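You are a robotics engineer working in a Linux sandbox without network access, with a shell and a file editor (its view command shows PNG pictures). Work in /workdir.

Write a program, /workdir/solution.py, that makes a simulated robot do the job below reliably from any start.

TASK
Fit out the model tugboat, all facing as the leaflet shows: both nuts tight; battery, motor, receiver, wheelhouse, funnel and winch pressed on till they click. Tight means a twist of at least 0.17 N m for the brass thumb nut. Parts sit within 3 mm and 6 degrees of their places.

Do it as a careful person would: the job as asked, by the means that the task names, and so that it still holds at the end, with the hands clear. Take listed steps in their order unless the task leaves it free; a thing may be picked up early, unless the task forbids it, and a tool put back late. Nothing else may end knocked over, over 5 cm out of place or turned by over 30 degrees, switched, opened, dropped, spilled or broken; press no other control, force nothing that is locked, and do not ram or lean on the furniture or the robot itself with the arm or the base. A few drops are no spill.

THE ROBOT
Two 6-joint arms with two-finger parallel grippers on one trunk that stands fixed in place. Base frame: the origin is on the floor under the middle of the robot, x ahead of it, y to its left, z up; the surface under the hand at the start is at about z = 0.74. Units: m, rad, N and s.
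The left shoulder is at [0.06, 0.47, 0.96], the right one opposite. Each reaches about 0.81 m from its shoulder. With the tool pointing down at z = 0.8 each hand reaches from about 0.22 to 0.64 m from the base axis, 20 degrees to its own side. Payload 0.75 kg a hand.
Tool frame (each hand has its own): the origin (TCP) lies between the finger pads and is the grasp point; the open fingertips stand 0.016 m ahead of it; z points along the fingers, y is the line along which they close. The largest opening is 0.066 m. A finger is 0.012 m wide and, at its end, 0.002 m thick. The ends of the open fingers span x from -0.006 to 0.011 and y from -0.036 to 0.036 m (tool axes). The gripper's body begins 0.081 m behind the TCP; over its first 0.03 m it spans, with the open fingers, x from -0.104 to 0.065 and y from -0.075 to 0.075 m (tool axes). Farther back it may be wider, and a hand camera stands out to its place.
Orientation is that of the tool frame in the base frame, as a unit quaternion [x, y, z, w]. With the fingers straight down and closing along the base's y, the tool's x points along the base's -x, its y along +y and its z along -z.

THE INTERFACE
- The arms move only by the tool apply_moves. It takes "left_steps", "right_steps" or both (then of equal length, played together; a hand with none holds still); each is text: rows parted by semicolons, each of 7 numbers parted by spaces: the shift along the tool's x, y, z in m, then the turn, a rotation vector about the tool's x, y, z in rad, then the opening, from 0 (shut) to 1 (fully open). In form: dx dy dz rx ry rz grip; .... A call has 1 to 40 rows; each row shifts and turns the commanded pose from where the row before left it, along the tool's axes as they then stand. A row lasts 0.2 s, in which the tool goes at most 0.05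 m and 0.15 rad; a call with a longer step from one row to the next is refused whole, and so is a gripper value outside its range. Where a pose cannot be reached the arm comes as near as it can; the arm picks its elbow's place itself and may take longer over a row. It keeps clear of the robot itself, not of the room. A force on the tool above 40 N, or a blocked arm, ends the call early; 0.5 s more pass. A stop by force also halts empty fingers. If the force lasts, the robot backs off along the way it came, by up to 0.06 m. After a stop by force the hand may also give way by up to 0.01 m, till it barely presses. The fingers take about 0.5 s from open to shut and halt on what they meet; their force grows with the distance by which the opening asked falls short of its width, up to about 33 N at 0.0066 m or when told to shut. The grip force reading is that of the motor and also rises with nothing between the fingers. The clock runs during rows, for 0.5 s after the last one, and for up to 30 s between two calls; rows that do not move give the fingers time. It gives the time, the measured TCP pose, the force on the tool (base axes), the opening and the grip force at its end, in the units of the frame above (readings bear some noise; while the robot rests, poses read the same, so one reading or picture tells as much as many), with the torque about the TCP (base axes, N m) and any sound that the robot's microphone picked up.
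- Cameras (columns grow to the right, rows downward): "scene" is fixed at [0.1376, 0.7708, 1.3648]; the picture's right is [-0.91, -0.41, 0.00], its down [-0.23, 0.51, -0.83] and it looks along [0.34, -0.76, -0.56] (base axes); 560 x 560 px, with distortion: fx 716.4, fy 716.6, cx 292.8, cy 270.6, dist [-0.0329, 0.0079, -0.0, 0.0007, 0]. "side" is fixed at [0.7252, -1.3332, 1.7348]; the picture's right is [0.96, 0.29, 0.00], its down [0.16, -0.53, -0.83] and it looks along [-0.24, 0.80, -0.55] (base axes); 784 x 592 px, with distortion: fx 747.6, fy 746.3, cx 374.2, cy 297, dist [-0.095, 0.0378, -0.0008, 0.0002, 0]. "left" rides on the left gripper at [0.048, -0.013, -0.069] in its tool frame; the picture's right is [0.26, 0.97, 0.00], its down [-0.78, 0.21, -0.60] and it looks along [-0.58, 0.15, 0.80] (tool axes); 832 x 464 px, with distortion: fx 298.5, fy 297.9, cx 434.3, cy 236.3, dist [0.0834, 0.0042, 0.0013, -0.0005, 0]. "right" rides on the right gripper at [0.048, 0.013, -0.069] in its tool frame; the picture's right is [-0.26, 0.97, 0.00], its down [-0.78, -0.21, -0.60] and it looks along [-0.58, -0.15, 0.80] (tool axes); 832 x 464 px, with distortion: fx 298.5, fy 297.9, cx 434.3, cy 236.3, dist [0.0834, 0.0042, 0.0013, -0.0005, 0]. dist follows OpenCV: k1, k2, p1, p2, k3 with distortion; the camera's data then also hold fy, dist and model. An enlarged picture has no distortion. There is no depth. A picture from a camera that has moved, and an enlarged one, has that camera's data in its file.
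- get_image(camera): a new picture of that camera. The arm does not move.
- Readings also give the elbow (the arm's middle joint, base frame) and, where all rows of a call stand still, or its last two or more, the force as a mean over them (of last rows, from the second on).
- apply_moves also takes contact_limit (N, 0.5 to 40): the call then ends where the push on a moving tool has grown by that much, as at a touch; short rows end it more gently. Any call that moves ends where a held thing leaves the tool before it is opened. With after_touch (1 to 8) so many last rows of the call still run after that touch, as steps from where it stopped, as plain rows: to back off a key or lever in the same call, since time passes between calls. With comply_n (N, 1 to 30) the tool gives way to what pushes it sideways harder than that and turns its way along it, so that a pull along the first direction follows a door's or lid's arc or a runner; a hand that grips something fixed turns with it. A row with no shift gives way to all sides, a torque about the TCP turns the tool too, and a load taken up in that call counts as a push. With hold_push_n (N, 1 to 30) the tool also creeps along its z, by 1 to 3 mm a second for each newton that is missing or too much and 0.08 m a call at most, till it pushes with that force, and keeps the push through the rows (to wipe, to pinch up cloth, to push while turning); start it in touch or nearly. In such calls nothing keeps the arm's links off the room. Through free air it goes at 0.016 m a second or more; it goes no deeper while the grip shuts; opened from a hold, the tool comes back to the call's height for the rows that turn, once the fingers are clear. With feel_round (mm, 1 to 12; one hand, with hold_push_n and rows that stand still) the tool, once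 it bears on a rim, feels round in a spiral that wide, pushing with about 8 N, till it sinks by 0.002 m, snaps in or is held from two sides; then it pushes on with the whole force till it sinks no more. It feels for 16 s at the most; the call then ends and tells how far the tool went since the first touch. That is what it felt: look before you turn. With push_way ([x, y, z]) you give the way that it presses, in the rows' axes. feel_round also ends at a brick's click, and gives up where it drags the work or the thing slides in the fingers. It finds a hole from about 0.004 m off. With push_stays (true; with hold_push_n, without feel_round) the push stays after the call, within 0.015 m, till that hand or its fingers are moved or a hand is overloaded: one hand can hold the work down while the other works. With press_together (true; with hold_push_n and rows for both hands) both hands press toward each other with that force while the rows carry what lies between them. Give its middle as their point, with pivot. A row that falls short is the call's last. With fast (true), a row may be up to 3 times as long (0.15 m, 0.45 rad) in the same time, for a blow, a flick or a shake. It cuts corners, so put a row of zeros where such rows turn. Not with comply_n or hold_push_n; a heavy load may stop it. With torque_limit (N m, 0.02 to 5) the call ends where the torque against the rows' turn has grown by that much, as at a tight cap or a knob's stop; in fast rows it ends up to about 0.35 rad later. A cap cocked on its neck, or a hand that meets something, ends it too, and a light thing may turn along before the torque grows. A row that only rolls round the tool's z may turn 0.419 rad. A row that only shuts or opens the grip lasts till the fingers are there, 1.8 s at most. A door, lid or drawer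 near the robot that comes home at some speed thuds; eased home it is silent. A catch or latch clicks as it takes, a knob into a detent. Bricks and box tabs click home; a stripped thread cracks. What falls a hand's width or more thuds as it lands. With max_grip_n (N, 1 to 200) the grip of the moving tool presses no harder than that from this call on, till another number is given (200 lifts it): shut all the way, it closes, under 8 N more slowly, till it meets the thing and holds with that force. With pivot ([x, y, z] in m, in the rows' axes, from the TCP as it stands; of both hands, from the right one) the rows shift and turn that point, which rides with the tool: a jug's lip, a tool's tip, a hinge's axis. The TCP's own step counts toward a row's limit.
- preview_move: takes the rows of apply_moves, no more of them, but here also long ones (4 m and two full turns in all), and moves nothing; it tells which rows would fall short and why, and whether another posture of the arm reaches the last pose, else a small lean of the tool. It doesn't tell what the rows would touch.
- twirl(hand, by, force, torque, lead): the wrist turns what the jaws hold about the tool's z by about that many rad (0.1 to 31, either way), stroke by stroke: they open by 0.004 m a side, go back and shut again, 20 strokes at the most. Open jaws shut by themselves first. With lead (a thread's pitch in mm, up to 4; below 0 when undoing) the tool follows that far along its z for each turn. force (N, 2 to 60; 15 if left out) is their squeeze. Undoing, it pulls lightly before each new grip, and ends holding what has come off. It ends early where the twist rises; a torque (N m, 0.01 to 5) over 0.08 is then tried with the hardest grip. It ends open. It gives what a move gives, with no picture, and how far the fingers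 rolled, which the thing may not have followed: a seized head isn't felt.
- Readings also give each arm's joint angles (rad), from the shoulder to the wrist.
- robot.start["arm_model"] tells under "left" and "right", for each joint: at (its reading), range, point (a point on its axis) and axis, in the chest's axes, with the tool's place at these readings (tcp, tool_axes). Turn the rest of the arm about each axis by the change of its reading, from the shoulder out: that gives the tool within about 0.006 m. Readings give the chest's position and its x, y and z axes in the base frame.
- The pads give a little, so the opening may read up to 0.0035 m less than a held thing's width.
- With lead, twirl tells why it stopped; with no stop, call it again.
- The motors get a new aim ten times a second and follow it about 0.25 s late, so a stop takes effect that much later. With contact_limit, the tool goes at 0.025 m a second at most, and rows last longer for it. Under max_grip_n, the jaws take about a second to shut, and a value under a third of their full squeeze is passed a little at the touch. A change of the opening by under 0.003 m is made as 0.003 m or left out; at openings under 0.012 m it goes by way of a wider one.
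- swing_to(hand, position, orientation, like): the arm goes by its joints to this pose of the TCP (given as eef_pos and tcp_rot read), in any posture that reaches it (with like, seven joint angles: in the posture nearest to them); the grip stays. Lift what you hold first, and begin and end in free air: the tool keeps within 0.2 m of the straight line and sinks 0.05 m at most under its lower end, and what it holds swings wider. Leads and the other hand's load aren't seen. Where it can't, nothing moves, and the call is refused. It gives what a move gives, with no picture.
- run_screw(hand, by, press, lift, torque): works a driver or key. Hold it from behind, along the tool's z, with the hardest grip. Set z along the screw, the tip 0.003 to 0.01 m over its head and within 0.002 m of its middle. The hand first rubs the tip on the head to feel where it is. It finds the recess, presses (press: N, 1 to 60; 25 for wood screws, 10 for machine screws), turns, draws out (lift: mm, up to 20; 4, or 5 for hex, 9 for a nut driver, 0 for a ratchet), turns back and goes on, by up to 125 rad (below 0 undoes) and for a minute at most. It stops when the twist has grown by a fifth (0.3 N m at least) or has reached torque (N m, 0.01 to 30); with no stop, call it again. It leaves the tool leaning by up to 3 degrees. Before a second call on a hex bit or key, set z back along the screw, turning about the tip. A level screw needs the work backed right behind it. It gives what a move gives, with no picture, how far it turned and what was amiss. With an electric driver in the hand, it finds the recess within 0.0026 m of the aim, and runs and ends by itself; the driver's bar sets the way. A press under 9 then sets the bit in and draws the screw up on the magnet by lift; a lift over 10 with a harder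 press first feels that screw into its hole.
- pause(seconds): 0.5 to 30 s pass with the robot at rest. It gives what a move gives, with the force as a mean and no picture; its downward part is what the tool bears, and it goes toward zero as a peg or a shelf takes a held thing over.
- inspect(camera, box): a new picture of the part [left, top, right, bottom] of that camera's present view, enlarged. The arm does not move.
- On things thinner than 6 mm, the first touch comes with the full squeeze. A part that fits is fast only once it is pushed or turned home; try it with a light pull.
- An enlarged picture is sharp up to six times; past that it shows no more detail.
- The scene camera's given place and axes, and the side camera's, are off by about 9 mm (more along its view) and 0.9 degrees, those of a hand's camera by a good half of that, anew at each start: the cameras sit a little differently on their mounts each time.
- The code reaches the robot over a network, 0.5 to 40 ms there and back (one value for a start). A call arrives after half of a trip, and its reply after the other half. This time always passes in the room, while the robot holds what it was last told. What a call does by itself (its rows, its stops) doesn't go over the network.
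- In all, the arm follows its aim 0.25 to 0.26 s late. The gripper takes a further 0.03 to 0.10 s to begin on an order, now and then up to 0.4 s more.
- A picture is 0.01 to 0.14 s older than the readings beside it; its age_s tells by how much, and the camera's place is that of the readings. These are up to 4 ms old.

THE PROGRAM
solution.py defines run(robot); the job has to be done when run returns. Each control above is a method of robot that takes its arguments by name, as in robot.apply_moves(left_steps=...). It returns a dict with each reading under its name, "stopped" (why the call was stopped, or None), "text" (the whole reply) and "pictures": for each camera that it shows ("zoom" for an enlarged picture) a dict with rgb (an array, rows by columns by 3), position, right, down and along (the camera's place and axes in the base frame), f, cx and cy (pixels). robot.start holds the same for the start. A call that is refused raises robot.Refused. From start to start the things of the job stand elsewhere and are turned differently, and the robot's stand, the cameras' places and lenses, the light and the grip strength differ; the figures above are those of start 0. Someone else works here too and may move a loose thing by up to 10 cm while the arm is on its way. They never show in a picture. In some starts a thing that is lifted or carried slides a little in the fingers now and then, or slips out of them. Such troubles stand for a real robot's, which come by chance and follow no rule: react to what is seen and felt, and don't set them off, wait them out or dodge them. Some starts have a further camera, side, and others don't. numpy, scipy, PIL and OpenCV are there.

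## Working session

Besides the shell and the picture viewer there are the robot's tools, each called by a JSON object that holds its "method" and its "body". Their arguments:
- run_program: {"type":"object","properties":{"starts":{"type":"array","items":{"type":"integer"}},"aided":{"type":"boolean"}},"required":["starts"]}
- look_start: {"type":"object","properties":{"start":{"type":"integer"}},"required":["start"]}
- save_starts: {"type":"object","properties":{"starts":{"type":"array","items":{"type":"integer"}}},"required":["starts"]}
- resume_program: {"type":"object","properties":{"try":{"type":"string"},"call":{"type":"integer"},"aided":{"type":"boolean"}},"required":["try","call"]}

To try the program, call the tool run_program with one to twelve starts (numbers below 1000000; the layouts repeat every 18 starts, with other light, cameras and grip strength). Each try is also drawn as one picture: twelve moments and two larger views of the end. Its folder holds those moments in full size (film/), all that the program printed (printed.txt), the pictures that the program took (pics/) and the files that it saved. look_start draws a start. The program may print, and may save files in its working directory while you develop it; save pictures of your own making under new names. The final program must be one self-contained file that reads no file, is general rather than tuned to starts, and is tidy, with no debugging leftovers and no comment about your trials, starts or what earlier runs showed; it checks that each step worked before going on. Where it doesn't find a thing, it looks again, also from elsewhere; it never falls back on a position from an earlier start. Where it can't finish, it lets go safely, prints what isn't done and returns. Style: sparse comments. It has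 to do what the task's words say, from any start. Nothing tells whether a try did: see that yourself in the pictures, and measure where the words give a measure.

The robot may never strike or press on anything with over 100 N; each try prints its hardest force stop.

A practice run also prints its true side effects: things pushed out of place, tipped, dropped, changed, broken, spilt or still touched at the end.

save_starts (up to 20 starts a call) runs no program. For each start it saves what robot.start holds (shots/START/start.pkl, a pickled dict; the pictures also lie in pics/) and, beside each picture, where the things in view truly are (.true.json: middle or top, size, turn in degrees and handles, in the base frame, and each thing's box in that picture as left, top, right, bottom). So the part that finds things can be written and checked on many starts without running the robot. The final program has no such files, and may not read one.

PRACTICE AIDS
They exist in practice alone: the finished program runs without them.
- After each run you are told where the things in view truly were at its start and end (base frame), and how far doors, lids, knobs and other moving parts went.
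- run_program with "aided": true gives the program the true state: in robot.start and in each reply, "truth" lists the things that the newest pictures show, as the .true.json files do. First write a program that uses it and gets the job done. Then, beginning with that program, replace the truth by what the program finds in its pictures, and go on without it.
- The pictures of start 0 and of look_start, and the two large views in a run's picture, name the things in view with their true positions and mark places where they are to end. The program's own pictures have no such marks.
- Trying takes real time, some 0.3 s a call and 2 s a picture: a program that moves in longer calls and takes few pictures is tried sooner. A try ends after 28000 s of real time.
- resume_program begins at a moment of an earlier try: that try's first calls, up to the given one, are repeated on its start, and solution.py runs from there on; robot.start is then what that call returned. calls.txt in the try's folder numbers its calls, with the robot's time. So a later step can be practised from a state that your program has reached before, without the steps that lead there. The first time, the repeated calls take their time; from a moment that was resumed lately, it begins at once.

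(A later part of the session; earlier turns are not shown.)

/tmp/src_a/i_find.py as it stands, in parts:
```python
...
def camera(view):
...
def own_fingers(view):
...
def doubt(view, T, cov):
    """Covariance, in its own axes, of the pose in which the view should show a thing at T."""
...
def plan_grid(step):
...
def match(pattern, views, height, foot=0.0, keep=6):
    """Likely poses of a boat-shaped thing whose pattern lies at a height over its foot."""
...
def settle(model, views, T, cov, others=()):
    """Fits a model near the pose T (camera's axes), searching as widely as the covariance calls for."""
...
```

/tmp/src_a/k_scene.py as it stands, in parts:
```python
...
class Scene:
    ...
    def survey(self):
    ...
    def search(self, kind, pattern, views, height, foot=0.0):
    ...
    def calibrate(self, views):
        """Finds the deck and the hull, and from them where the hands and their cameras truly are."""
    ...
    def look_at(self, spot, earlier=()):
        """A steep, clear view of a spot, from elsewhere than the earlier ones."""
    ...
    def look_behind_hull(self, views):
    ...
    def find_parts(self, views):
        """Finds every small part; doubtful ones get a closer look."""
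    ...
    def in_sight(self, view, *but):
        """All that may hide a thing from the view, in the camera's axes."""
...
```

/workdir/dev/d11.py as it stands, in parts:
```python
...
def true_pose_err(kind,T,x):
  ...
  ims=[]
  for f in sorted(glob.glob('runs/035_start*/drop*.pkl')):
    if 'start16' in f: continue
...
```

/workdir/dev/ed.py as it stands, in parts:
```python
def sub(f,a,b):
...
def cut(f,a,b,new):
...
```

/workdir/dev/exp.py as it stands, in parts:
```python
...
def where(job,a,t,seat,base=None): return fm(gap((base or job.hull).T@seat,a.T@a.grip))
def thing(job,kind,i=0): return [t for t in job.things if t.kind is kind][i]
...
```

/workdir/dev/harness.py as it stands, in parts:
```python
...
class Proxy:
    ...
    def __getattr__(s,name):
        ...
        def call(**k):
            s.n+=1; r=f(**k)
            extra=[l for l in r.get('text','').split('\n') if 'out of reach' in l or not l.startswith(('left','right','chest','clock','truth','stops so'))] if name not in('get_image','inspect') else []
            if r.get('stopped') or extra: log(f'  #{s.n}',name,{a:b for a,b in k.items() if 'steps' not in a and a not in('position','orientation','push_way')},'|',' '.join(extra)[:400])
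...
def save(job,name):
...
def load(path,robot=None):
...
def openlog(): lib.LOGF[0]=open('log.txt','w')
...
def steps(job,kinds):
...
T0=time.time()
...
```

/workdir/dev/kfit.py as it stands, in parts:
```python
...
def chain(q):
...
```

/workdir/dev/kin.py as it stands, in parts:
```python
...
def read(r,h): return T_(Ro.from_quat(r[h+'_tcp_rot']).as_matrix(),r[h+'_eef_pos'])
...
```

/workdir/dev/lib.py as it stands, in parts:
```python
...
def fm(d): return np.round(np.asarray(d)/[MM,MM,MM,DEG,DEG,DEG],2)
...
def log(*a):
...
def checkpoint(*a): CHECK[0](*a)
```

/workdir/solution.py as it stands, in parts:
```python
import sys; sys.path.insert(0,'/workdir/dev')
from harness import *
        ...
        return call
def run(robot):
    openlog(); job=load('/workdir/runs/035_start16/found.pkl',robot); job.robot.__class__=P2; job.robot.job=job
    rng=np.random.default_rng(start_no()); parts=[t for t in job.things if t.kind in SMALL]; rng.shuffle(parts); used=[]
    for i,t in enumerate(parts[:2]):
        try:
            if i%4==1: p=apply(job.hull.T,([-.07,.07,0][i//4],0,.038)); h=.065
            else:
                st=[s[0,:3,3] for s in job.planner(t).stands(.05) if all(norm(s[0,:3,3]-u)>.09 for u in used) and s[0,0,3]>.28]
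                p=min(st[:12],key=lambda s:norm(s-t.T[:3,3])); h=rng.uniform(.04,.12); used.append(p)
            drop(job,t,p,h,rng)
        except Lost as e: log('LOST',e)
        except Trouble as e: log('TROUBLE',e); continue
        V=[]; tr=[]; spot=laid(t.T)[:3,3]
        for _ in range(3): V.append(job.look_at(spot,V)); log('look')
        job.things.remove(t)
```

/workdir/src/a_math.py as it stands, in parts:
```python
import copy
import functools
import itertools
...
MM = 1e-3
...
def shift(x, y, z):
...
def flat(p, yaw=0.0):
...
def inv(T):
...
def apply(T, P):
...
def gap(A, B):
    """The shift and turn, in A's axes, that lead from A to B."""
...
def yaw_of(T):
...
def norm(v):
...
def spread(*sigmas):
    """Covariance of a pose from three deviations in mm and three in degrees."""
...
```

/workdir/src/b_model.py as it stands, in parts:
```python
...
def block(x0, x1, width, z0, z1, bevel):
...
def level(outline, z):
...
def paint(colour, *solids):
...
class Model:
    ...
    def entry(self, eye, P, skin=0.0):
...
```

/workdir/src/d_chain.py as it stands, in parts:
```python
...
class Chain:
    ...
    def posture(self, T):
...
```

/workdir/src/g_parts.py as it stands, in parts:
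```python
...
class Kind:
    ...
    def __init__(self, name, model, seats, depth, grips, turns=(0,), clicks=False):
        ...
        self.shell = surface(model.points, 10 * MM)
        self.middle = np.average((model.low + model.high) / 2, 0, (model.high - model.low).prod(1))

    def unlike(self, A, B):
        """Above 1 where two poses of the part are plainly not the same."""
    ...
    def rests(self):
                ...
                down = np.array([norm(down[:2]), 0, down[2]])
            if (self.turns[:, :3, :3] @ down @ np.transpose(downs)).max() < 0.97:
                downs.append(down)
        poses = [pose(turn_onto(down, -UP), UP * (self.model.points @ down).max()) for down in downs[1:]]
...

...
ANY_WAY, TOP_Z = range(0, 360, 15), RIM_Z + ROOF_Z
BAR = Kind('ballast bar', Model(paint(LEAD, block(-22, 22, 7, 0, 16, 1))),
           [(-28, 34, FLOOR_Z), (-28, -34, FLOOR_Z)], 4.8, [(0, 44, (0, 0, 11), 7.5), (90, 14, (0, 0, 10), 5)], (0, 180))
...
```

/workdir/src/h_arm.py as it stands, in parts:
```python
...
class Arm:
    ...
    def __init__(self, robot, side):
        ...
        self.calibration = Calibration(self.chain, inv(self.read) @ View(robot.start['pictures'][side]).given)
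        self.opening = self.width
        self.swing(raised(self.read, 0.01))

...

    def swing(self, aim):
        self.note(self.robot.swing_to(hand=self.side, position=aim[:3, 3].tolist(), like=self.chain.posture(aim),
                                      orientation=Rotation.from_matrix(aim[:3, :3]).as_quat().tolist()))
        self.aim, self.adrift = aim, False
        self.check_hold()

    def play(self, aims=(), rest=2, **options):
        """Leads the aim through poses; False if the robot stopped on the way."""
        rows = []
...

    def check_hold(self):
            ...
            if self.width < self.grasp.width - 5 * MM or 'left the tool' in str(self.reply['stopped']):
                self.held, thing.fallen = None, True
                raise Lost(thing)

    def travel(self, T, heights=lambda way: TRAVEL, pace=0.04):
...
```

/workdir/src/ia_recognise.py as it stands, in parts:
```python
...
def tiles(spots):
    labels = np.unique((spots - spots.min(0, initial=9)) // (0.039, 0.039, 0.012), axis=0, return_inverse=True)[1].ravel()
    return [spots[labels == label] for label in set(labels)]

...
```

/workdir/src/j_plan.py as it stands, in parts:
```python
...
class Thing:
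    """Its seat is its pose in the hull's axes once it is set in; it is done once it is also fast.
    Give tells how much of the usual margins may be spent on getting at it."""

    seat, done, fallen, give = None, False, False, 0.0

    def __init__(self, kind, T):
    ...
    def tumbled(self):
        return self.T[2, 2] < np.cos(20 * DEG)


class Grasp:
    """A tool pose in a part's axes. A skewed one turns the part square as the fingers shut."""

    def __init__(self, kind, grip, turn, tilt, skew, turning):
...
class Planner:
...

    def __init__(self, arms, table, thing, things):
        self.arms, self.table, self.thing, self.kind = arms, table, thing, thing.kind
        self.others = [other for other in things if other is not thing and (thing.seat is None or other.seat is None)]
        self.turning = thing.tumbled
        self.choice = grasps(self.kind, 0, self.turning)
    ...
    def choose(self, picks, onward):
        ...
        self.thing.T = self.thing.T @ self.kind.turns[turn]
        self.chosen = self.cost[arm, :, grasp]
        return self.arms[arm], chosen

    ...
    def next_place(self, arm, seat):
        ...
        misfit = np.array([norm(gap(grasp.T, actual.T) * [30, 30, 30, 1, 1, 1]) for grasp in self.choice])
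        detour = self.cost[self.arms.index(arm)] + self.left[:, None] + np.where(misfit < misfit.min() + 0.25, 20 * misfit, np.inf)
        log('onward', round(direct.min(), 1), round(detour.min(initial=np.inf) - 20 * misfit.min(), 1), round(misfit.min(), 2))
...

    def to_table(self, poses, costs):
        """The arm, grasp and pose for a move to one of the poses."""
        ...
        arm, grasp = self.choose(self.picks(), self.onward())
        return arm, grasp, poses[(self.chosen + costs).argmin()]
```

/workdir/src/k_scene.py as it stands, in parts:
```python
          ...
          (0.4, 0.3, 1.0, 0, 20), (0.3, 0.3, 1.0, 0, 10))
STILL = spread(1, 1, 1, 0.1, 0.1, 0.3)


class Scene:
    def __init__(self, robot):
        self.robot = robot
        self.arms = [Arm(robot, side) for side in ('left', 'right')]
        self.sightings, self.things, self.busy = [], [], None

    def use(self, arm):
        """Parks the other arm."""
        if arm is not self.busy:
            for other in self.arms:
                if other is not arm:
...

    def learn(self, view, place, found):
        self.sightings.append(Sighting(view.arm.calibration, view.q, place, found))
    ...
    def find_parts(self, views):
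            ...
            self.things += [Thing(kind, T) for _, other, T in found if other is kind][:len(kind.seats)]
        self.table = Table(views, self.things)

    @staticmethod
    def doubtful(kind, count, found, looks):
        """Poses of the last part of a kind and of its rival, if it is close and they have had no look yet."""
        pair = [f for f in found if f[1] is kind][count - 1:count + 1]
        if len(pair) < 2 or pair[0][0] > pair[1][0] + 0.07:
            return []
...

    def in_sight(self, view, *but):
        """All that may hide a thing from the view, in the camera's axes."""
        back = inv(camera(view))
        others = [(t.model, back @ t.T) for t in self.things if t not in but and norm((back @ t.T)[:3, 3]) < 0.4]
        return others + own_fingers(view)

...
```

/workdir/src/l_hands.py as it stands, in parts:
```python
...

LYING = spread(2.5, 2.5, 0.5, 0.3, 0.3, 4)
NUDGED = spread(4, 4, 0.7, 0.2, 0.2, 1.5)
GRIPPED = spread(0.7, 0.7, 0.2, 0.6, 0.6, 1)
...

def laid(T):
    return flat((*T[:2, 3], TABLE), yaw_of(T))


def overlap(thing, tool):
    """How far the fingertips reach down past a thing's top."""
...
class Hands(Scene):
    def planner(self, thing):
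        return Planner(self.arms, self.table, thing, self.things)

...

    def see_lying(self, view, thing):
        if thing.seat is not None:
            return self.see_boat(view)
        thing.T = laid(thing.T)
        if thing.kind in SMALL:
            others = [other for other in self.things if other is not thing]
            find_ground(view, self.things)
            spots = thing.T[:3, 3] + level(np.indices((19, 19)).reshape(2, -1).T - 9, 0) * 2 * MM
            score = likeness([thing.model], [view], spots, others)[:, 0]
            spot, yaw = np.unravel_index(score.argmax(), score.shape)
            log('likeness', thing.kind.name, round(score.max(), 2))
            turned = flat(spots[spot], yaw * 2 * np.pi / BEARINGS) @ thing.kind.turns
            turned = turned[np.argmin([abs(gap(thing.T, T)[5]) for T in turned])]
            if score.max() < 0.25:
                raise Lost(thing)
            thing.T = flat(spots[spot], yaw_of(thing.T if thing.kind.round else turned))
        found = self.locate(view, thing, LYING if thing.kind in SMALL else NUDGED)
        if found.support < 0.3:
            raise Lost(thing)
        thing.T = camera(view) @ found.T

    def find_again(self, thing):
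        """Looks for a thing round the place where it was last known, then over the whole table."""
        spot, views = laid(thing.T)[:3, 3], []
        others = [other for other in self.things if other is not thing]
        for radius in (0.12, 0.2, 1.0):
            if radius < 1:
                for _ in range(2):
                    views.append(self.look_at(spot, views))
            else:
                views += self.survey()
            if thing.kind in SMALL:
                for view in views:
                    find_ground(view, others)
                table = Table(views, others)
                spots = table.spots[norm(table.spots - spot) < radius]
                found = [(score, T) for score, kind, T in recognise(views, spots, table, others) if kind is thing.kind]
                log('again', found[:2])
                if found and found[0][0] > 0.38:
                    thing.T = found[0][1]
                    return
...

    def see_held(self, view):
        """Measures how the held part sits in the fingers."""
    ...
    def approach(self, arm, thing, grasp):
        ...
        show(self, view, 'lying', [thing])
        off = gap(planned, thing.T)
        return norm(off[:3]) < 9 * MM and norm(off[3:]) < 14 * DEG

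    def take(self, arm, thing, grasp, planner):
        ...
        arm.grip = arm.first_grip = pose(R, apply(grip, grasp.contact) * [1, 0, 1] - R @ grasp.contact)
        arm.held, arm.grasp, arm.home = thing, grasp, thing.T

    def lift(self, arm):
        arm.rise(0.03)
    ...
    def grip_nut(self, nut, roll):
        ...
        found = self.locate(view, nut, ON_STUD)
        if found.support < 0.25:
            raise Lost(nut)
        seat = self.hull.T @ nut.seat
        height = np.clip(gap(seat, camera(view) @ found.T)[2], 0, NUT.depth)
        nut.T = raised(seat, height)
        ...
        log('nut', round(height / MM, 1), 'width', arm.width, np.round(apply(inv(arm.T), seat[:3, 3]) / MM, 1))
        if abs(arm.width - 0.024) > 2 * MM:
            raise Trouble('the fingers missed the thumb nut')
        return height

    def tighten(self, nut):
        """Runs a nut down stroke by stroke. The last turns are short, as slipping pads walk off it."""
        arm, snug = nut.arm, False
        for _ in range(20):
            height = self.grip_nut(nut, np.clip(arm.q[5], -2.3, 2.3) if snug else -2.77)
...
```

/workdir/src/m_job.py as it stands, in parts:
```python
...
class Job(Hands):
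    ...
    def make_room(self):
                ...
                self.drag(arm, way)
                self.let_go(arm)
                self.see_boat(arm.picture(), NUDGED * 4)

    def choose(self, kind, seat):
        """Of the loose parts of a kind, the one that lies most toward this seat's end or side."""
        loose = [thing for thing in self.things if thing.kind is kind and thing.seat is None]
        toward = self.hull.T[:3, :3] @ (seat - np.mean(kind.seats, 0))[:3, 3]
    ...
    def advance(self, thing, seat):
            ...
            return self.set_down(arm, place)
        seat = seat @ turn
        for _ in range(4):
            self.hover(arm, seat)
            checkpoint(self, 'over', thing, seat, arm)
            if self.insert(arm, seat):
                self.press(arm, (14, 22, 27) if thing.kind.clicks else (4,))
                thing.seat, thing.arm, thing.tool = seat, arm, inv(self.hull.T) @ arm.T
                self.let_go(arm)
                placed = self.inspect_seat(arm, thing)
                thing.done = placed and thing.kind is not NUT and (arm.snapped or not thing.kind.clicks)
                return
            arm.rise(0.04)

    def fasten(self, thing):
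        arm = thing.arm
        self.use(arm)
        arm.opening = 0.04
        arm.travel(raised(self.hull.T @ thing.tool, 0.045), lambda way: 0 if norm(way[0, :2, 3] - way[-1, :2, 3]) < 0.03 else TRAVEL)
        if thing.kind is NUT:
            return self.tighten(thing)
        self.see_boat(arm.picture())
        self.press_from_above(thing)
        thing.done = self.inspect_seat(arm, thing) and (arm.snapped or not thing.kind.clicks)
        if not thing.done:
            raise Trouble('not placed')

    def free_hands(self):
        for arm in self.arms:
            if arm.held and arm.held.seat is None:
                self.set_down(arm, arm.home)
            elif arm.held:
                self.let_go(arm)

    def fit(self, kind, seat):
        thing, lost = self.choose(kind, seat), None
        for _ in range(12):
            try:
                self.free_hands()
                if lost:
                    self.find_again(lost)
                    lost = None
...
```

View /workdir/v/a.png

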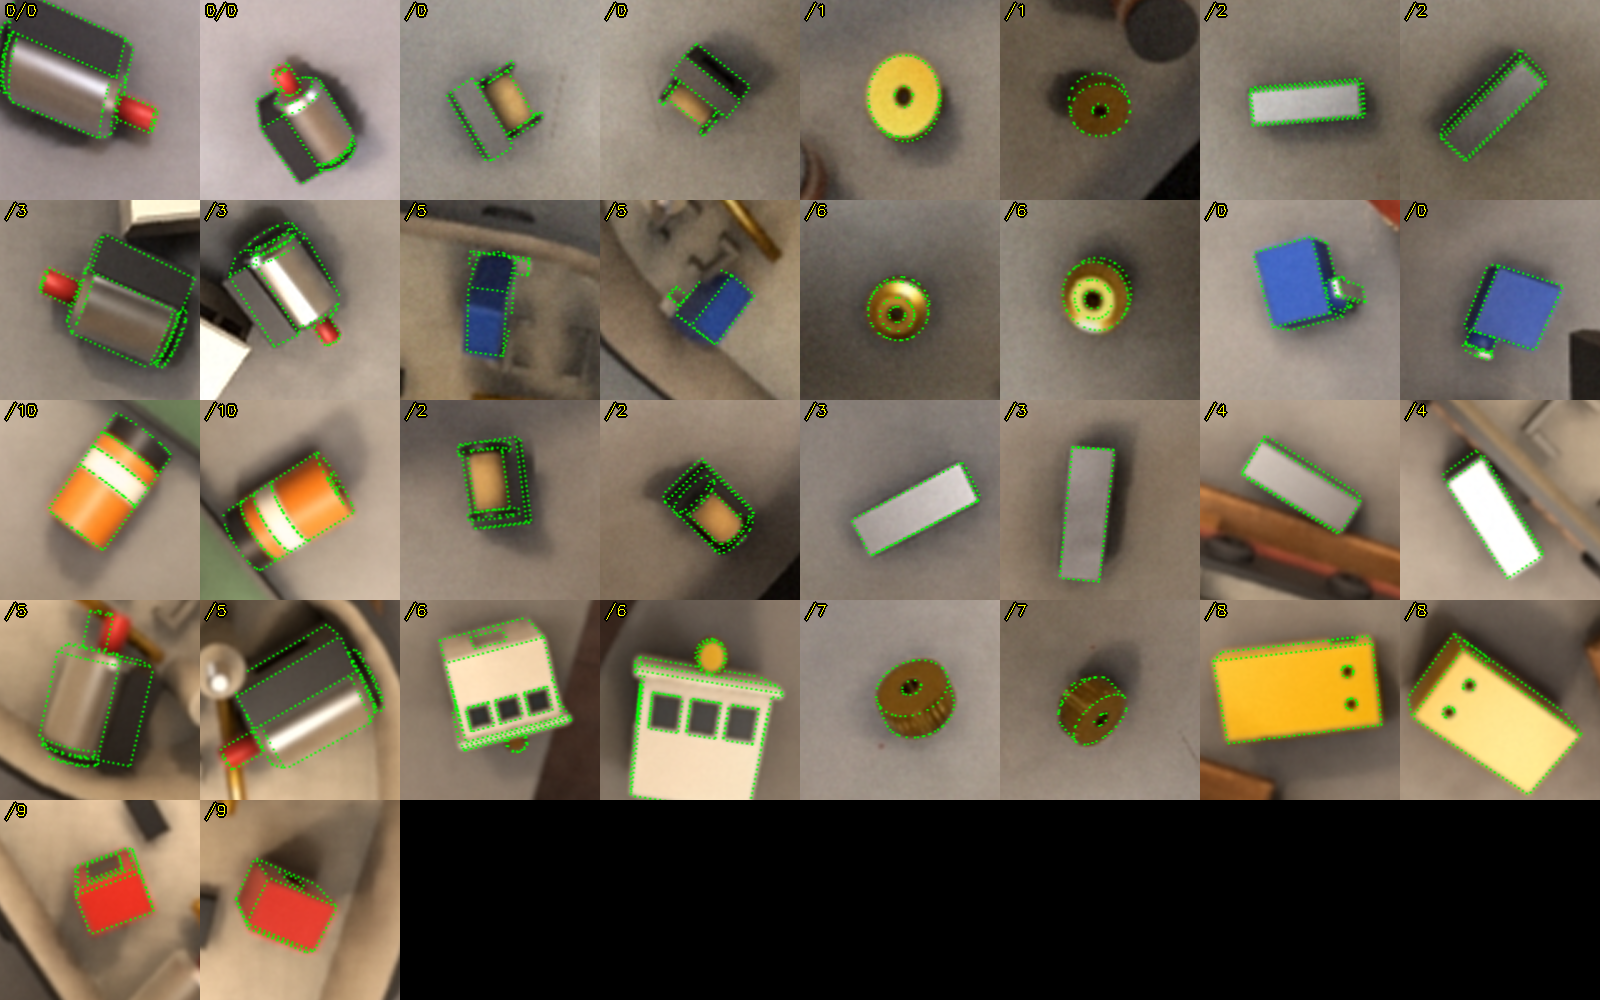

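```bash
cd /workdir; cat > /tmp/e.py <<'E'
import sys; sys.path.insert(0,'/workdir/dev')
from ed import *
f='src/g_parts.py'
sub(f,"Model(paint(LEAD, block(-22, 22, 7, 0, 16, 1)))","Model(paint(LEAD, box(-22, 22, -7, 7, 0, 16)))")
sub(f,"""            if (self.turns[:, :3, :3] @ down @ np.transpose(downs)).max() < 0.97:
""","""            alike = self.turns[:, :3, :3] @ down @ np.transpose(downs)
            if (alike if len(self.model.solids) > 1 else abs(alike)).max() < 0.97:
""")
sub(f,"""        self.middle = np.average((model.low + model.high) / 2, 0, (model.high - model.low).prod(1))
""","""        self.middle = np.average((model.low + model.high) / 2, 0, (model.high - model.low).prod(1))
        self.size = norm(self.shell - self.middle).max()
""")
f='src/ia_recognise.py'
sub(f,"(0.039, 0.039, 0.012)","(0.0331, 0.0331, 0.012)")
f='src/j_plan.py'
sub(f,"""    Give tells how much of the usual margins may be spent on getting at it.\"\"\"

    seat, done, fallen, give = None, False, False, 0.0
""","""    A lost thing has to be looked for; a fallen one may lie any way up; it was missed where it was sought in vain.
    Give tells how much of the usual margins may be spent on getting at it.\"\"\"

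    seat, arm, missed, give, tries = None, None, (), 0.0, 0
    done = lost = fallen = False
""")
sub(f,"""        return self.T[2, 2] < np.cos(20 * DEG)
""","""        return self.T[2, 2] < np.cos(20 * DEG)

    @property
    def middle(self):
        return apply(self.T, self.kind.middle)
""")
sub(f,"""        self.chosen = self.cost[arm, :, grasp]
""","""        self.chosen = grasp
""")
sub(f,"poses[(self.chosen + costs).argmin()]","poses[(self.cost[self.arms.index(arm), :, self.chosen] + costs).argmin()]")
cut(f,"        detour = self.cost[self.arms.index(arm)]","    def to_table",'''        near = (misfit < misfit.min() + 0.25) | (np.arange(len(misfit)) == self.chosen)
        detour = self.cost[self.arms.index(arm)] + self.left[:, None] + np.where(near, 20 * (misfit - misfit.min()), np.inf)
        log('onward', round(direct.min(), 1), round(detour.min(initial=np.inf), 1), round(misfit.min(), 2))
        if direct.min() < detour.min(initial=np.inf):
            return self.kind.turns[direct.argmin()], None
        if np.isinf(detour).all():
            return None, arm.home
        place, grasp = np.unravel_index(detour.argmin(), detour.shape)
        T = self.poses[place] @ self.choice[grasp].T @ arm.grip
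        return None, raised(T, TABLE - apply(T, self.kind.shell)[:, 2].min())

''')
f='src/k_scene.py'
sub(f,"""    def use(self, arm):
""","""    def others(self, thing=None):
        return [other for other in self.things if other is not thing and not other.lost]

    def use(self, arm):
""")
sub(f,"""        find_ground(view, self.things)
        return view
""","""        find_ground(view, self.others())
        return view
""")
sub(f,"""        self.table = Table(views, self.things)

    @static""","""        self.table = Table(views, self.things)
        for kind in SMALL:
            for _ in range(len(kind.seats) - sum(thing.kind is kind for thing in self.things)):
                self.things.append(Thing(kind, shift(0.12, 0, 0) @ self.hull.T))
                self.things[-1].lost = True

    @static""")
cut(f,"    def in_sight",None,'''    def in_sight(self, view, thing):
        """All that may hide a thing from the view, in the camera's axes."""
        back = inv(camera(view))
        near = [other for other in self.others(thing) if norm(other.T[:2, 3] - thing.T[:2, 3]) < other.kind.radius + 0.15]
        return [(other.model, back @ other.T) for other in near] + own_fingers(view)

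    def locate(self, view, thing, cov):
        found = settle(thing.model, [view], inv(camera(view)) @ thing.T, doubt(view, thing.T, cov), self.in_sight(view, thing))
        log('locate', thing.kind.name, round(found.support, 2), found.count, fm(gap(thing.T, camera(view) @ found.T)))
        return found

    def ground(self, P, thing):
        """The points P, moved up or down to the table, the deck or the boat."""
        P, eye = level(P[:, :2], TABLE), P.mean(0) + UP * 100
        under = [other for other in self.others(thing) if other.kind is DECK or other.seat is not None]
        share = np.min([np.ones(len(P))] + [o.model.entry(apply(inv(o.T), eye), apply(inv(o.T), P))[0] for o in under], 0)
        return P + (1 - share[:, None]) * (eye - P)

    def seek(self, thing, views, spots, count):
        """The likeliest pose of a small part near the spots, and how well it shows."""
        kind, others, results = thing.kind, self.others(thing), [(0.0, thing.T)]
        guesses = guess_poses(kind, 9 if thing.fallen else 1, views, self.ground(spots, thing), others, count)
        if not thing.lost:
            rest = (kind.rests[:, 2, :3] @ thing.T[2, :3]).argmax()
            guesses.append((rest, rested(thing.T @ inv(kind.rests[rest]))))
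        for rest, T in guesses:
            trial, scores = copy.copy(thing), []
            trial.T, model = T, kind.resting[rest]
            for view in sorted(views, key=lambda view: worth(view, apply(T, model.points), others)[1].mean())[-2:]:
                around, cov = self.in_sight(view, trial), LYING if T[2, 3] < TABLE + 4 * MM else PERCHED
                found = settle(model, [view], inv(camera(view)) @ T, doubt(view, T, cov), around)
                scores.append(found.support / 2 + resemblance(view, model, found.T, kind.size + 7 * MM, around))
            T = camera(view) @ found.T @ kind.rests[rest]
            doubts = sum(norm(spot - apply(T, kind.middle)) < 0.025 for spot in thing.missed)
            results.append((np.mean(scores) - 0.1 * doubts + 0.02 * (kind.unlike(T, thing.T) < 1) + 0.01 * (rest == 0), T))
        log('seek', kind.name, ' '.join('%.2f/%.0f' % (s, np.arccos(min(T[2, 2], 1)) / DEG) for s, T in sorted(results, key=lambda r: -r[0])[:5]))
        return max(results, key=lambda result: result[0])
''')
sub(f,"""        back = inv(camera(view))
        near = [other for other in self.others(thing) if norm(other.T[:2, 3] - thing.T[:2, 3]) < other.kind.radius + 0.15]
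""","""        back, spot = inv(camera(view)), (thing.T if T is None else T)[:2, 3]
        near = [other for other in self.others(thing) if norm(other.T[:2, 3] - spot) < other.kind.radius + thing.kind.radius + 0.13]
""")
sub(f,"def in_sight(self, view, thing):","def in_sight(self, view, thing, T=None):")
sub(f,"""            trial, scores = copy.copy(thing), []
            trial.T, model = T, kind.resting[rest]
""","""            model, scores = kind.resting[rest], []
""")
sub(f,"self.in_sight(view, trial)","self.in_sight(view, thing, T)")
sub(f,"""STILL = spread(1, 1, 1, 0.1, 0.1, 0.3)
""","""STILL = spread(1, 1, 1, 0.1, 0.1, 0.3)
LYING = spread(2.5, 2.5, 0.5, 0.3, 0.3, 4)
PERCHED = spread(3, 3, 4, 10, 10, 6)


def laid(T):
    return flat((*T[:2, 3], TABLE), yaw_of(T))


def rested(T):
    \"\"\"The pose laid flat on the table, unless it is well above it.\"\"\"
    return laid(T) if T[2, 3] < TABLE + 8 * MM else T
""")
f='src/l_hands.py'
sub(f,"LYING = spread(2.5, 2.5, 0.5, 0.3, 0.3, 4)\n","")
sub(f,"""def laid(T):
    return flat((*T[:2, 3], TABLE), yaw_of(T))


""","")
sub(f,"return Planner(self.arms, self.table, thing, self.things)","return Planner(self.arms, self.table, thing, self.others(thing))")
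cut(f,"    def see_lying","    def see_held",'''    def see_lying(self, view, thing):
        if thing.seat is not None:
            return self.see_boat(view)
        if thing.kind is DECK:
            thing.T = rested(thing.T)
            found = self.locate(view, thing, NUDGED if thing.T[2, 3] < TABLE + MM else PERCHED)
            sure, T = found.support > 0.35, camera(view) @ found.T
        else:
            find_ground(view, self.others())
            spots = thing.middle + level(np.indices((16, 16)).reshape(2, -1).T - 7.5, 0) * 2 * MM
            score, T = self.seek(thing, [view], spots, 12 if thing.fallen else 3)
            sure = score > 0.4
        if not sure:
            thing.missed = (*thing.missed, thing.middle)
            raise Lost(thing)
        thing.T = T

    def find_part(self, thing, views, spot, radius):
        others = self.others(thing)
        for view in views:
            find_ground(view, others)
        P = plan_grid(CELL)
        share, seen = clutter_map(views, others)
        boat = clearance([self.hull, self.deck], P + UP * 2 * MM) < 0.02
        odd = (share > 0.55) & (seen > 0.02) & (clearance(others, P + UP * 2 * MM) > 4 * MM)
        spots = P[(boat | broad(odd, 0.009)) & (norm(P - spot) < radius) & (self.table.edge > 0) & (self.table.other > 0)]
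        score, T = self.seek(thing, views, spots, 14) if len(spots) else (0, None)
        return T if score > (0.64 if radius < 1 else 0.5) else None

    def find_boat(self, thing, views):
        """The pose of the hull or the loose deck; a fallen deck may lie on the hull."""
        base = self.deck if self.deck.seat is not None else thing
        pattern, height = (DECK_PATTERN, PLATE_Z) if base is self.deck else (HULL_PATTERN, RIM_Z)
        feet = [base.seat[2, 3]] if base.seat is not None else [0, 0.04, 0.088] if base.fallen else [0]
        found, view, _ = max((self.search(base.kind, pattern, views, height * MM, foot) for foot in feet),
                             key=lambda result: result[0].support)
        log('again', found.support, found.count)
        if found.support > 0.45:
            return camera(view) @ found.T @ inv(np.eye(4) if base.seat is None else base.seat)

    def find_again(self, thing):
        """Looks for a thing round the place where it was last known, then over the whole table."""
        spot, views = laid(thing.T)[:3, 3], []
        for radius in (0.11, 0.2, 1.0):
            if radius < 1:
                for _ in range(2):
                    views.append(self.look_at(spot, views))
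            else:
                views += self.survey()
                self.look_behind_hull(views)
            T = self.find_part(thing, views, spot, radius) if thing.kind in SMALL else self.find_boat(thing, views)
            if T is not None:
                thing.T, thing.lost = T, False
                return self.move_boat(self.hull.T)
        raise Stuck(f'the {thing.kind.name} is not to be found')

''')
sub(f,"""        off = gap(planned, thing.T)
        return norm(off[:3]) < 9 * MM and norm(off[3:]) < 14 * DEG
""","""        thing.T = min(thing.T @ thing.kind.turns, key=lambda T: norm(gap(planned, T)[3:]))
        off = gap(planned, thing.T)
        return norm(off[:3]) < 9 * MM and norm(off[3:]) < 14 * DEG
""")
f='src/j_plan.py'
sub(f,"""    def __init__(self, arms, table, thing, things):
        self.arms, self.table, self.thing, self.kind = arms, table, thing, thing.kind
        self.others = [other for other in things if other is not thing and (thing.seat is None or other.seat is None)]
""","""    def __init__(self, arms, table, thing, others):
        self.arms, self.table, self.thing, self.kind = arms, table, thing, thing.kind
        self.others = [other for other in others if thing.seat is None or other.seat is None]
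""")
E
python3 /tmp/e.py
cat > dev/d12.py <<'E'
from harness import *
from d11 import true_pose_err
import lib
for f in sorted(glob.glob('runs/035_start*/drop*.pkl'))[int(sys.argv[1])::2]:
    if 'start16' in f: continue
    job,t,V,tr=load(f); kind=t.kind; t0=time.time(); t.lost=t.fallen=True
    x=min(tr,key=lambda x:norm(np.subtract(x['centre'][:2],t.T[:2,3]))); L=[]; lib.log=lambda *a:L.append(a)
    T=job.find_part(t,V[:2],laid(t.T)[:3,3],.11); t1=time.time()-t0
    print(f[15:-4],kind.name[:5],*(true_pose_err(kind,T,x) if T is not None else ['NONE']),L[-1][2],round(t1),flush=True)
    # false alarms: other kinds, true thing known
    if T is not None:
        t.T=T; t.lost=False; out=[]
        for k in (BAR,NUT,MOTOR,WHEELHOUSE,WINCH):
            u=Thing(k,t.T); u.lost=u.fallen=True; L.clear(); job.find_part(u,V[:2],laid(t.T)[:3,3],.11); out.append(k.name[:3]+(L[-1][2].split()[0] if L else '-'))
        print('      false',*out,flush=True)
E
(timeout 550 python3 dev/d12.py 0 > /tmp/a.txt 2>&1 & timeout 550 python3 dev/d12.py 1 > /tmp/b.txt 2>&1; wait); cat /tmp/a.txt /tmp/b.txt
```

```text
0/drop0 motor [ 7 -4  0] 97 97 0.95/97 0.68/97 0.65/97 0.65/0 0.64/172 4
      false bal0.45/90 thu0.29/90 mot0.31/90 whe0.17/85 win0.43/173
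/drop0 winch [ 0  3 -1] 98 97 0.90/98 0.69/0 0.54/173 0.53/172 0.52/98 4
      false bal0.47/96 thu0.23/45 mot0.50/96 whe0.37/105 win0.47/18
/drop2 balla [2 1 0] 0 0 0.66/0 0.53/90 0.52/90 0.40/0 0.39/90 4
      false bal0.39/90 thu0.80/90 mot0.51/90 whe0.32/85 win0.77/0
/drop5 servo [-3  5 -1] 160 134 0.93/160 0.84/91 0.83/89 0.81/90 0.81/90 8
      false bal0.52/97 thu0.61/87 mot0.50/156 whe0.39/9 win0.54/172
/drop0 servo [-6 -1  0] 82 81 1.23/82 1.05/82 1.01/82 1.01/82 0.95/82 3
      false bal0.20/90 thu0.43/45 mot0.31/173 whe0.29/85 win0.28/99
/drop2 winch [-6 -2  0] 0 0 1.00/0 0.81/173 0.62/99 0.62/98 0.53/99 3
      false bal0.33/90 thu0.50/45 mot0.35/172 whe0.22/85 win0.39/172
/drop4 balla [-7  0  1] 0 90 0.71/0 0.69/90 0.69/90 0.55/101 0.55/79 6
      false bal0.56/101 thu0.48/91 mot0.44/172 whe0.34/85 win0.65/162
/drop6 wheel [-5 -2  0] 86 86 0.97/86 0.94/85 0.89/85 0.58/85 0.54/0 3
      false bal0.40/90 thu0.53/90 mot0.40/173 whe0.27/85 win0.41/98
/drop8 batte [-5 -1  0] 180 180 1.08/180 0.99/180 0.87/0 0.85/90 0.85/90 5
      false bal0.34/0 thu0.41/45 mot0.42/172 whe0.96/86 win0.48/173
/drop1 thumb [1 2 0] 0 0 1.14/0 0.99/180 0.97/45 0.97/45 0.94/45 4
      false bal0.43/0 thu0.54/45 mot0.49/173 whe0.22/85 win0.55/172
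/drop3 motor [-2  4  0] 97 97 0.77/97 0.62/0 0.61/97 0.54/173 0.52/97 4
      false bal0.28/90 thu0.50/45 mot0.43/173 whe0.18/85 win0.40/172
/drop6 thumb [0 2 0] 180 180 1.11/180 1.09/0 0.96/45 0.94/45 0.94/45 4
      false bal0.51/90 thu0.69/45 mot0.51/173 whe0.27/85 win0.92/98
/drop10 funne [-7 -1  0] 90 90 1.08/90 0.66/90 0.63/180 0.56/90 0.52/90 5
      false bal0.51/90 thu0.21/90 mot0.49/161 whe0.44/5 win0.65/168
/drop3 balla [-6 -2  1] 0 90 0.85/0 0.67/90 0.67/90 0.46/0 0.42/90 2
      false bal0.31/90 thu0.28/90 mot0.32/172 whe0.23/85 win0.34/172
/drop5 motor [-5 -1  1] 97 90 0.77/97 0.62/98 0.40/175 0.35/4 0.34/2 7
      false bal0.60/3 thu0.48/96 mot0.37/151 whe0.28/150 win0.59/172
/drop7 thumb [-5  0  0] 45 48 1.15/45 1.12/45 1.11/0 1.08/45 1.07/45 3
      false bal1.04/0 thu0.33/45 mot0.53/0 whe0.20/162 win0.50/0
/drop9 recei [-5 -2  0] 90 90 1.04/90 0.99/91 0.85/91 0.82/91 0.75/95 7
      false bal0.55/6 thu0.54/93 mot0.76/97 whe0.40/81 win0.63/168
```

```bash
cd /workdir; cat > /tmp/e.py <<'E'
import sys; sys.path.insert(0,'/workdir/dev')
from ed import *
f='src/g_parts.py'
sub(f,"box(-22, 22, -7, 7, 0, 16)","box(-22, 22, -7, 7, 0, 16, 1)")
f='src/h_arm.py'
sub(f,"""                self.held, thing.fallen = None, True
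                raise Lost(thing)
""","""                self.held, thing.fallen = None, True
                raise Lost(thing)
""")
f='src/l_hands.py'
sub(f,"""        if found.support < 0.25:
            raise Lost(nut)
        seat = self.hull.T @ nut.seat
""","""        seat = self.hull.T @ nut.seat
""")
sub(f,"""        if abs(arm.width - 0.024) > 2 * MM:
            raise Trouble('the fingers missed the thumb nut')
""","""        if abs(arm.width - 0.024) > 2 * MM:
            gone = arm.width < 0.02 and found.support < 0.3
            arm.open(0.034)
            if gone:
                nut.seat, nut.fallen = None, True
                raise Lost(nut)
            raise Trouble('the fingers missed the thumb nut')
""")
sub(f,"""        self.let_go(arm)

    def drag""","""        arm.held.give, arm.held.missed = 0.0, ()
        self.let_go(arm)

    def drag""")
sub(f,"""        arm.held, arm.grasp, arm.home = thing, grasp, thing.T
""","""        arm.held, arm.grasp, arm.home = thing, grasp, thing.T
        thing.fallen = thing.tumbled
""")
f='src/m_job.py'
sub(f,"loose = [thing for thing in self.things if thing.kind is kind and thing.seat is None]","loose = [thing for thing in self.things if thing.kind is kind and thing.seat is None]")
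cut(f,"        seat = seat @ turn\n",None,'''        seat = seat @ turn
        for _ in range(4):
            self.hover(arm, seat)
            checkpoint(self, 'over', thing, seat, arm)
            if self.insert(arm, seat):
                self.press(arm, (14, 22, 27) if thing.kind.clicks else (4,))
                thing.seat, thing.arm, thing.tool = seat, arm, inv(self.hull.T) @ arm.T
                thing.done = arm.snapped and thing.kind.clicks
                self.let_go(arm)
                return
            arm.rise(0.04)
        thing.fallen = True

    def fasten(self, thing):
        """Checks a part that was set in, and presses or screws it home. One that sits badly counts as loose again."""
        arm, kind = thing.arm, thing.kind
        self.use(arm)
        arm.opening = max(arm.opening, 0.034)
        over = raised(self.hull.T @ thing.tool, 0.045)
        if norm(gap(over, arm.T)[:3]) > 0.02:
            arm.travel(over)
        placed = self.inspect_seat(arm, thing)
        if kind.clicks and (placed or not thing.tries):
            self.press_from_above(thing)
            thing.done = arm.snapped
        elif kind is NUT and (placed or thing.tries):
            self.tighten(thing)
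        else:
            thing.done = not kind.clicks and kind is not NUT and placed
        thing.tries += 1
        if not thing.done and (kind is not NUT or not placed and thing.tries == 1):
            thing.seat, thing.fallen = None, True

    def free_hands(self):
        for arm in self.arms:
            if arm.held and arm.held.seat is None:
                self.set_down(arm, arm.home)
            elif arm.held:
                self.let_go(arm)

    def fit(self, kind, seat):
        thing = self.choose(kind, seat)
        for _ in range(30):
            try:
                self.free_hands()
                for other in self.things:
                    if other.lost and (other is thing or other.kind not in SMALL):
                        self.find_again(other)
                if thing.seat is None:
                    self.make_room()
                    self.advance(thing, seat)
                else:
                    self.fasten(thing)
                if thing.done:
                    return self.move_boat(self.hull.T)
            except Lost as trouble:
                log('LOST', trouble)
                trouble.thing.lost = True
                trouble.thing.fallen |= len(trouble.thing.missed) > 1
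            except Stuck as trouble:
                log('STUCK', trouble)
                if thing.give > 2:
                    raise
                thing.give += 1.5
            except Trouble as trouble:
                log('TROUBLE', trouble)
        raise Trouble(f'the {kind.name} would not go in')

    def prepare(self):
        views = self.survey()
        self.calibrate(views)
        self.find_parts(views)

    def withdraw(self):
        """Lets go of what is held and takes both hands clear."""
        for _ in range(3):
            with contextlib.suppress(Trouble, self.robot.Refused):
                self.free_hands()
                for arm in self.arms:
                    self.park(arm)
                return

    def undone(self):
        return [kind.name for kind in KINDS if sum(t.kind is kind and t.done for t in self.things) < len(kind.seats)]
''')
sub('src/a_math.py',"import copy\n","import contextlib\nimport copy\n")
f='src/k_scene.py'
cut(f,"    def use(self, arm):","    def learn",'''    def park(self, arm):
        arm.travel(upright((0.27, np.sign(arm.chain.shoulder[1]) * 0.5, 1.02)))

    def use(self, arm):
        if arm is not self.busy:
            self.park(self.arms[arm is self.arms[0]])
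            self.busy = arm

''')
open('src/z_run.py','w').write('''

def run(robot):
    job = Job(robot)
    try:
        job.prepare()
        for kind in KINDS:
            for seat in kind.seats:
                job.fit(kind, seat)
    except (Trouble, robot.Refused) as trouble:
        print('Stopped:', trouble)
    job.withdraw()
    print('Not fitted: ' + ', '.join(job.undone()) if job.undone() else 'The tugboat is fitted out.')
''')
E
python3 /tmp/e.py; sed -n '/def inspect_seat/,$p' src/l_hands.py
cat > build.py <<'E'
import glob,re,sys
out=[]
for f in sorted(glob.glob('/workdir/src/*_*.py')):
    out+=[l for l in open(f).read().split('\n')[:-1] if not re.match(r'\s*(log|show|checkpoint)\(',l)]
text='\n'.join(out)+'\n'
open(sys.argv[1] if len(sys.argv)>1 else '/workdir/solution.py','w').write(text); compile(text,'s','exec'); print(len(out),'lines')
E
python3 build.py /tmp/s.py
```

```text
    def inspect_seat(self, arm, thing):
        """Whether the part lies in its seat; a nut may stand higher."""
        view = arm.picture()
        if thing.kind is DECK:
            thing.T = self.hull.T @ thing.seat
        else:
            self.see_boat(view)
        seat = thing.T = raised(thing.T, 7 * MM * (thing.kind is NUT))
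        found = self.locate(view, thing, SEATED)
        thing.T = camera(view) @ found.T
        show(self, view, 'seated', [thing, self.hull])
        off = gap(seat, thing.T)
        return found.support > 0.25 and norm(off[:3]) < 3 * MM and norm(off[3:]) < 6 * DEGTraceback (most recent call last):
  File "/workdir/build.py", line 6, in <module>
    open(sys.argv[1] if len(sys.argv)>1 else '/workdir/solution.py','w').write(text); compile(text,'s','exec'); print(len(out),'lines')
                                                                                      ~~~~~~~^^^^^^^^^^^^^^^^^
  File "s", line 2168
    raise Trouble(f'the {kind.name} would not go in')
IndentationError: expected an indented block after 'except' statement on line 2167
```

```bash
cd /workdir; for f in src/*.py; do tail -c1 $f | xxd -p | grep -q 0a || echo >> $f; done; cat > /tmp/e.py <<'E'
import sys; sys.path.insert(0,'/workdir/dev')
from ed import *
f='src/m_job.py'
cut(f,"        placed = self.inspect_seat(arm, thing)\n","    def free_hands",'''        thing.tries += 1
        placed = thing.started or self.inspect_seat(arm, thing)
        if kind.clicks:
            self.press_from_above(thing)
            thing.done = arm.snapped
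        elif kind is not NUT:
            thing.done = placed or thing.tries > 2
        elif placed or thing.tries > 2:
            thing.started = True
            return self.tighten(thing)
        if not thing.done:
            thing.seat, thing.fallen = None, True

''')
sub(f,"""        thing = self.choose(kind, seat)
        for _ in range(30):
""","""        thing, why = self.choose(kind, seat), 'it does not go in'
        for _ in range(30):
""")
cut(f,"            except Lost as trouble:","    def prepare",'''            except Trouble as trouble:
                log(type(trouble).__name__.upper(), trouble)
                why = str(trouble)
                if isinstance(trouble, Lost):
                    trouble.thing.lost = True
                    trouble.thing.fallen |= trouble.thing.kind in SMALL
                if isinstance(trouble, Stuck):
                    thing.give += 1.5
                if thing.give > 3:
                    break
        raise Trouble(f'the {kind.name} could not be fitted: {why}')

''')
sub('src/j_plan.py',"done = lost = fallen = False","done = started = lost = fallen = False")
sub('src/l_hands.py',"nut.seat, nut.fallen = None, True","nut.seat, nut.started = None, False")
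sub('src/k_scene.py',"+ 0.01 * (rest == 0)","+ 0.02 * (rest == 0)")
f='src/h_arm.py'
cut(f,"    def swing(self","    def play(self",'''    def swing(self, aim):
        with contextlib.suppress(self.robot.Refused):
            self.note(self.robot.swing_to(hand=self.side, position=aim[:3, 3].tolist(), like=self.chain.posture(aim),
                                          orientation=Rotation.from_matrix(aim[:3, :3]).as_quat().tolist()))
            self.aim, self.adrift = aim, False
        self.check_hold()

''')
sub(f,"        self.opening = self.width\n","        self.aim, self.adrift, self.opening = self.read, True, self.width\n")
f='dev/harness.py'
sub(f,"            s.n+=1; r=f(**k)\n","""            try: s.n+=1; r=f(**k)
            except s.Refused as e: log('  REFUSED',name,e); raise
""")
E
python3 /tmp/e.py; python3 build.py /tmp/s.py
cat > dev/full.py <<'E'
import sys; sys.path.insert(0,'/workdir/dev')
from harness import *
def run(robot):
    openlog(); job=Job(Proxy(robot)); job.prepare(); save(job,'found')
    try: steps(job,KINDS)
    except Trouble as e: log('GAVE UP',e); print('GAVE UP',e)
    job.withdraw(); log('undone',job.undone(),'t',round(time.time()-T0)); print('undone',job.undone())
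E
cp dev/full.py solution.py; cat L.sh
```

```text
2216 lines
#!/bin/bash
# compact log: L.sh run pattern
grep -hE "^(=====|plan|room|TRUE|LOST|TROUBLE|again|misfit|onward|doubt|TIGHT|RIGHT|DONE)|#[0-9]+ " runs/$1/log.txt | grep -v "^ *\[" | sed -e 's/apply_moves //; s/the commanded pose.*//; s/ballast //; s/stopped in row/stop/; s/tool went since the first touch//; s/it sank and bears again, or is held from two sides/sank/' -e "s/{'hold_push_n': \([0-9]*\)}/p\1/; s/{'hold_push_n': 5, 'feel_round': 4}/feel/" | cut -c1-${2:-130} | awk '/^=====/{printf "\n"} {printf "%s | ", $0}' | tr -s ' '; echo
bash: xxd: command not found
bash: xxd: command not found
bash: xxd: command not found
bash: xxd: command not found
bash: xxd: command not found
bash: xxd: command not found
bash: xxd: command not found
bash: xxd: command not found
bash: xxd: command not found
bash: xxd: command not found
bash: xxd: command not found
bash: xxd: command not found
bash: xxd: command not found
bash: xxd: command not found
bash: xxd: command not found
```

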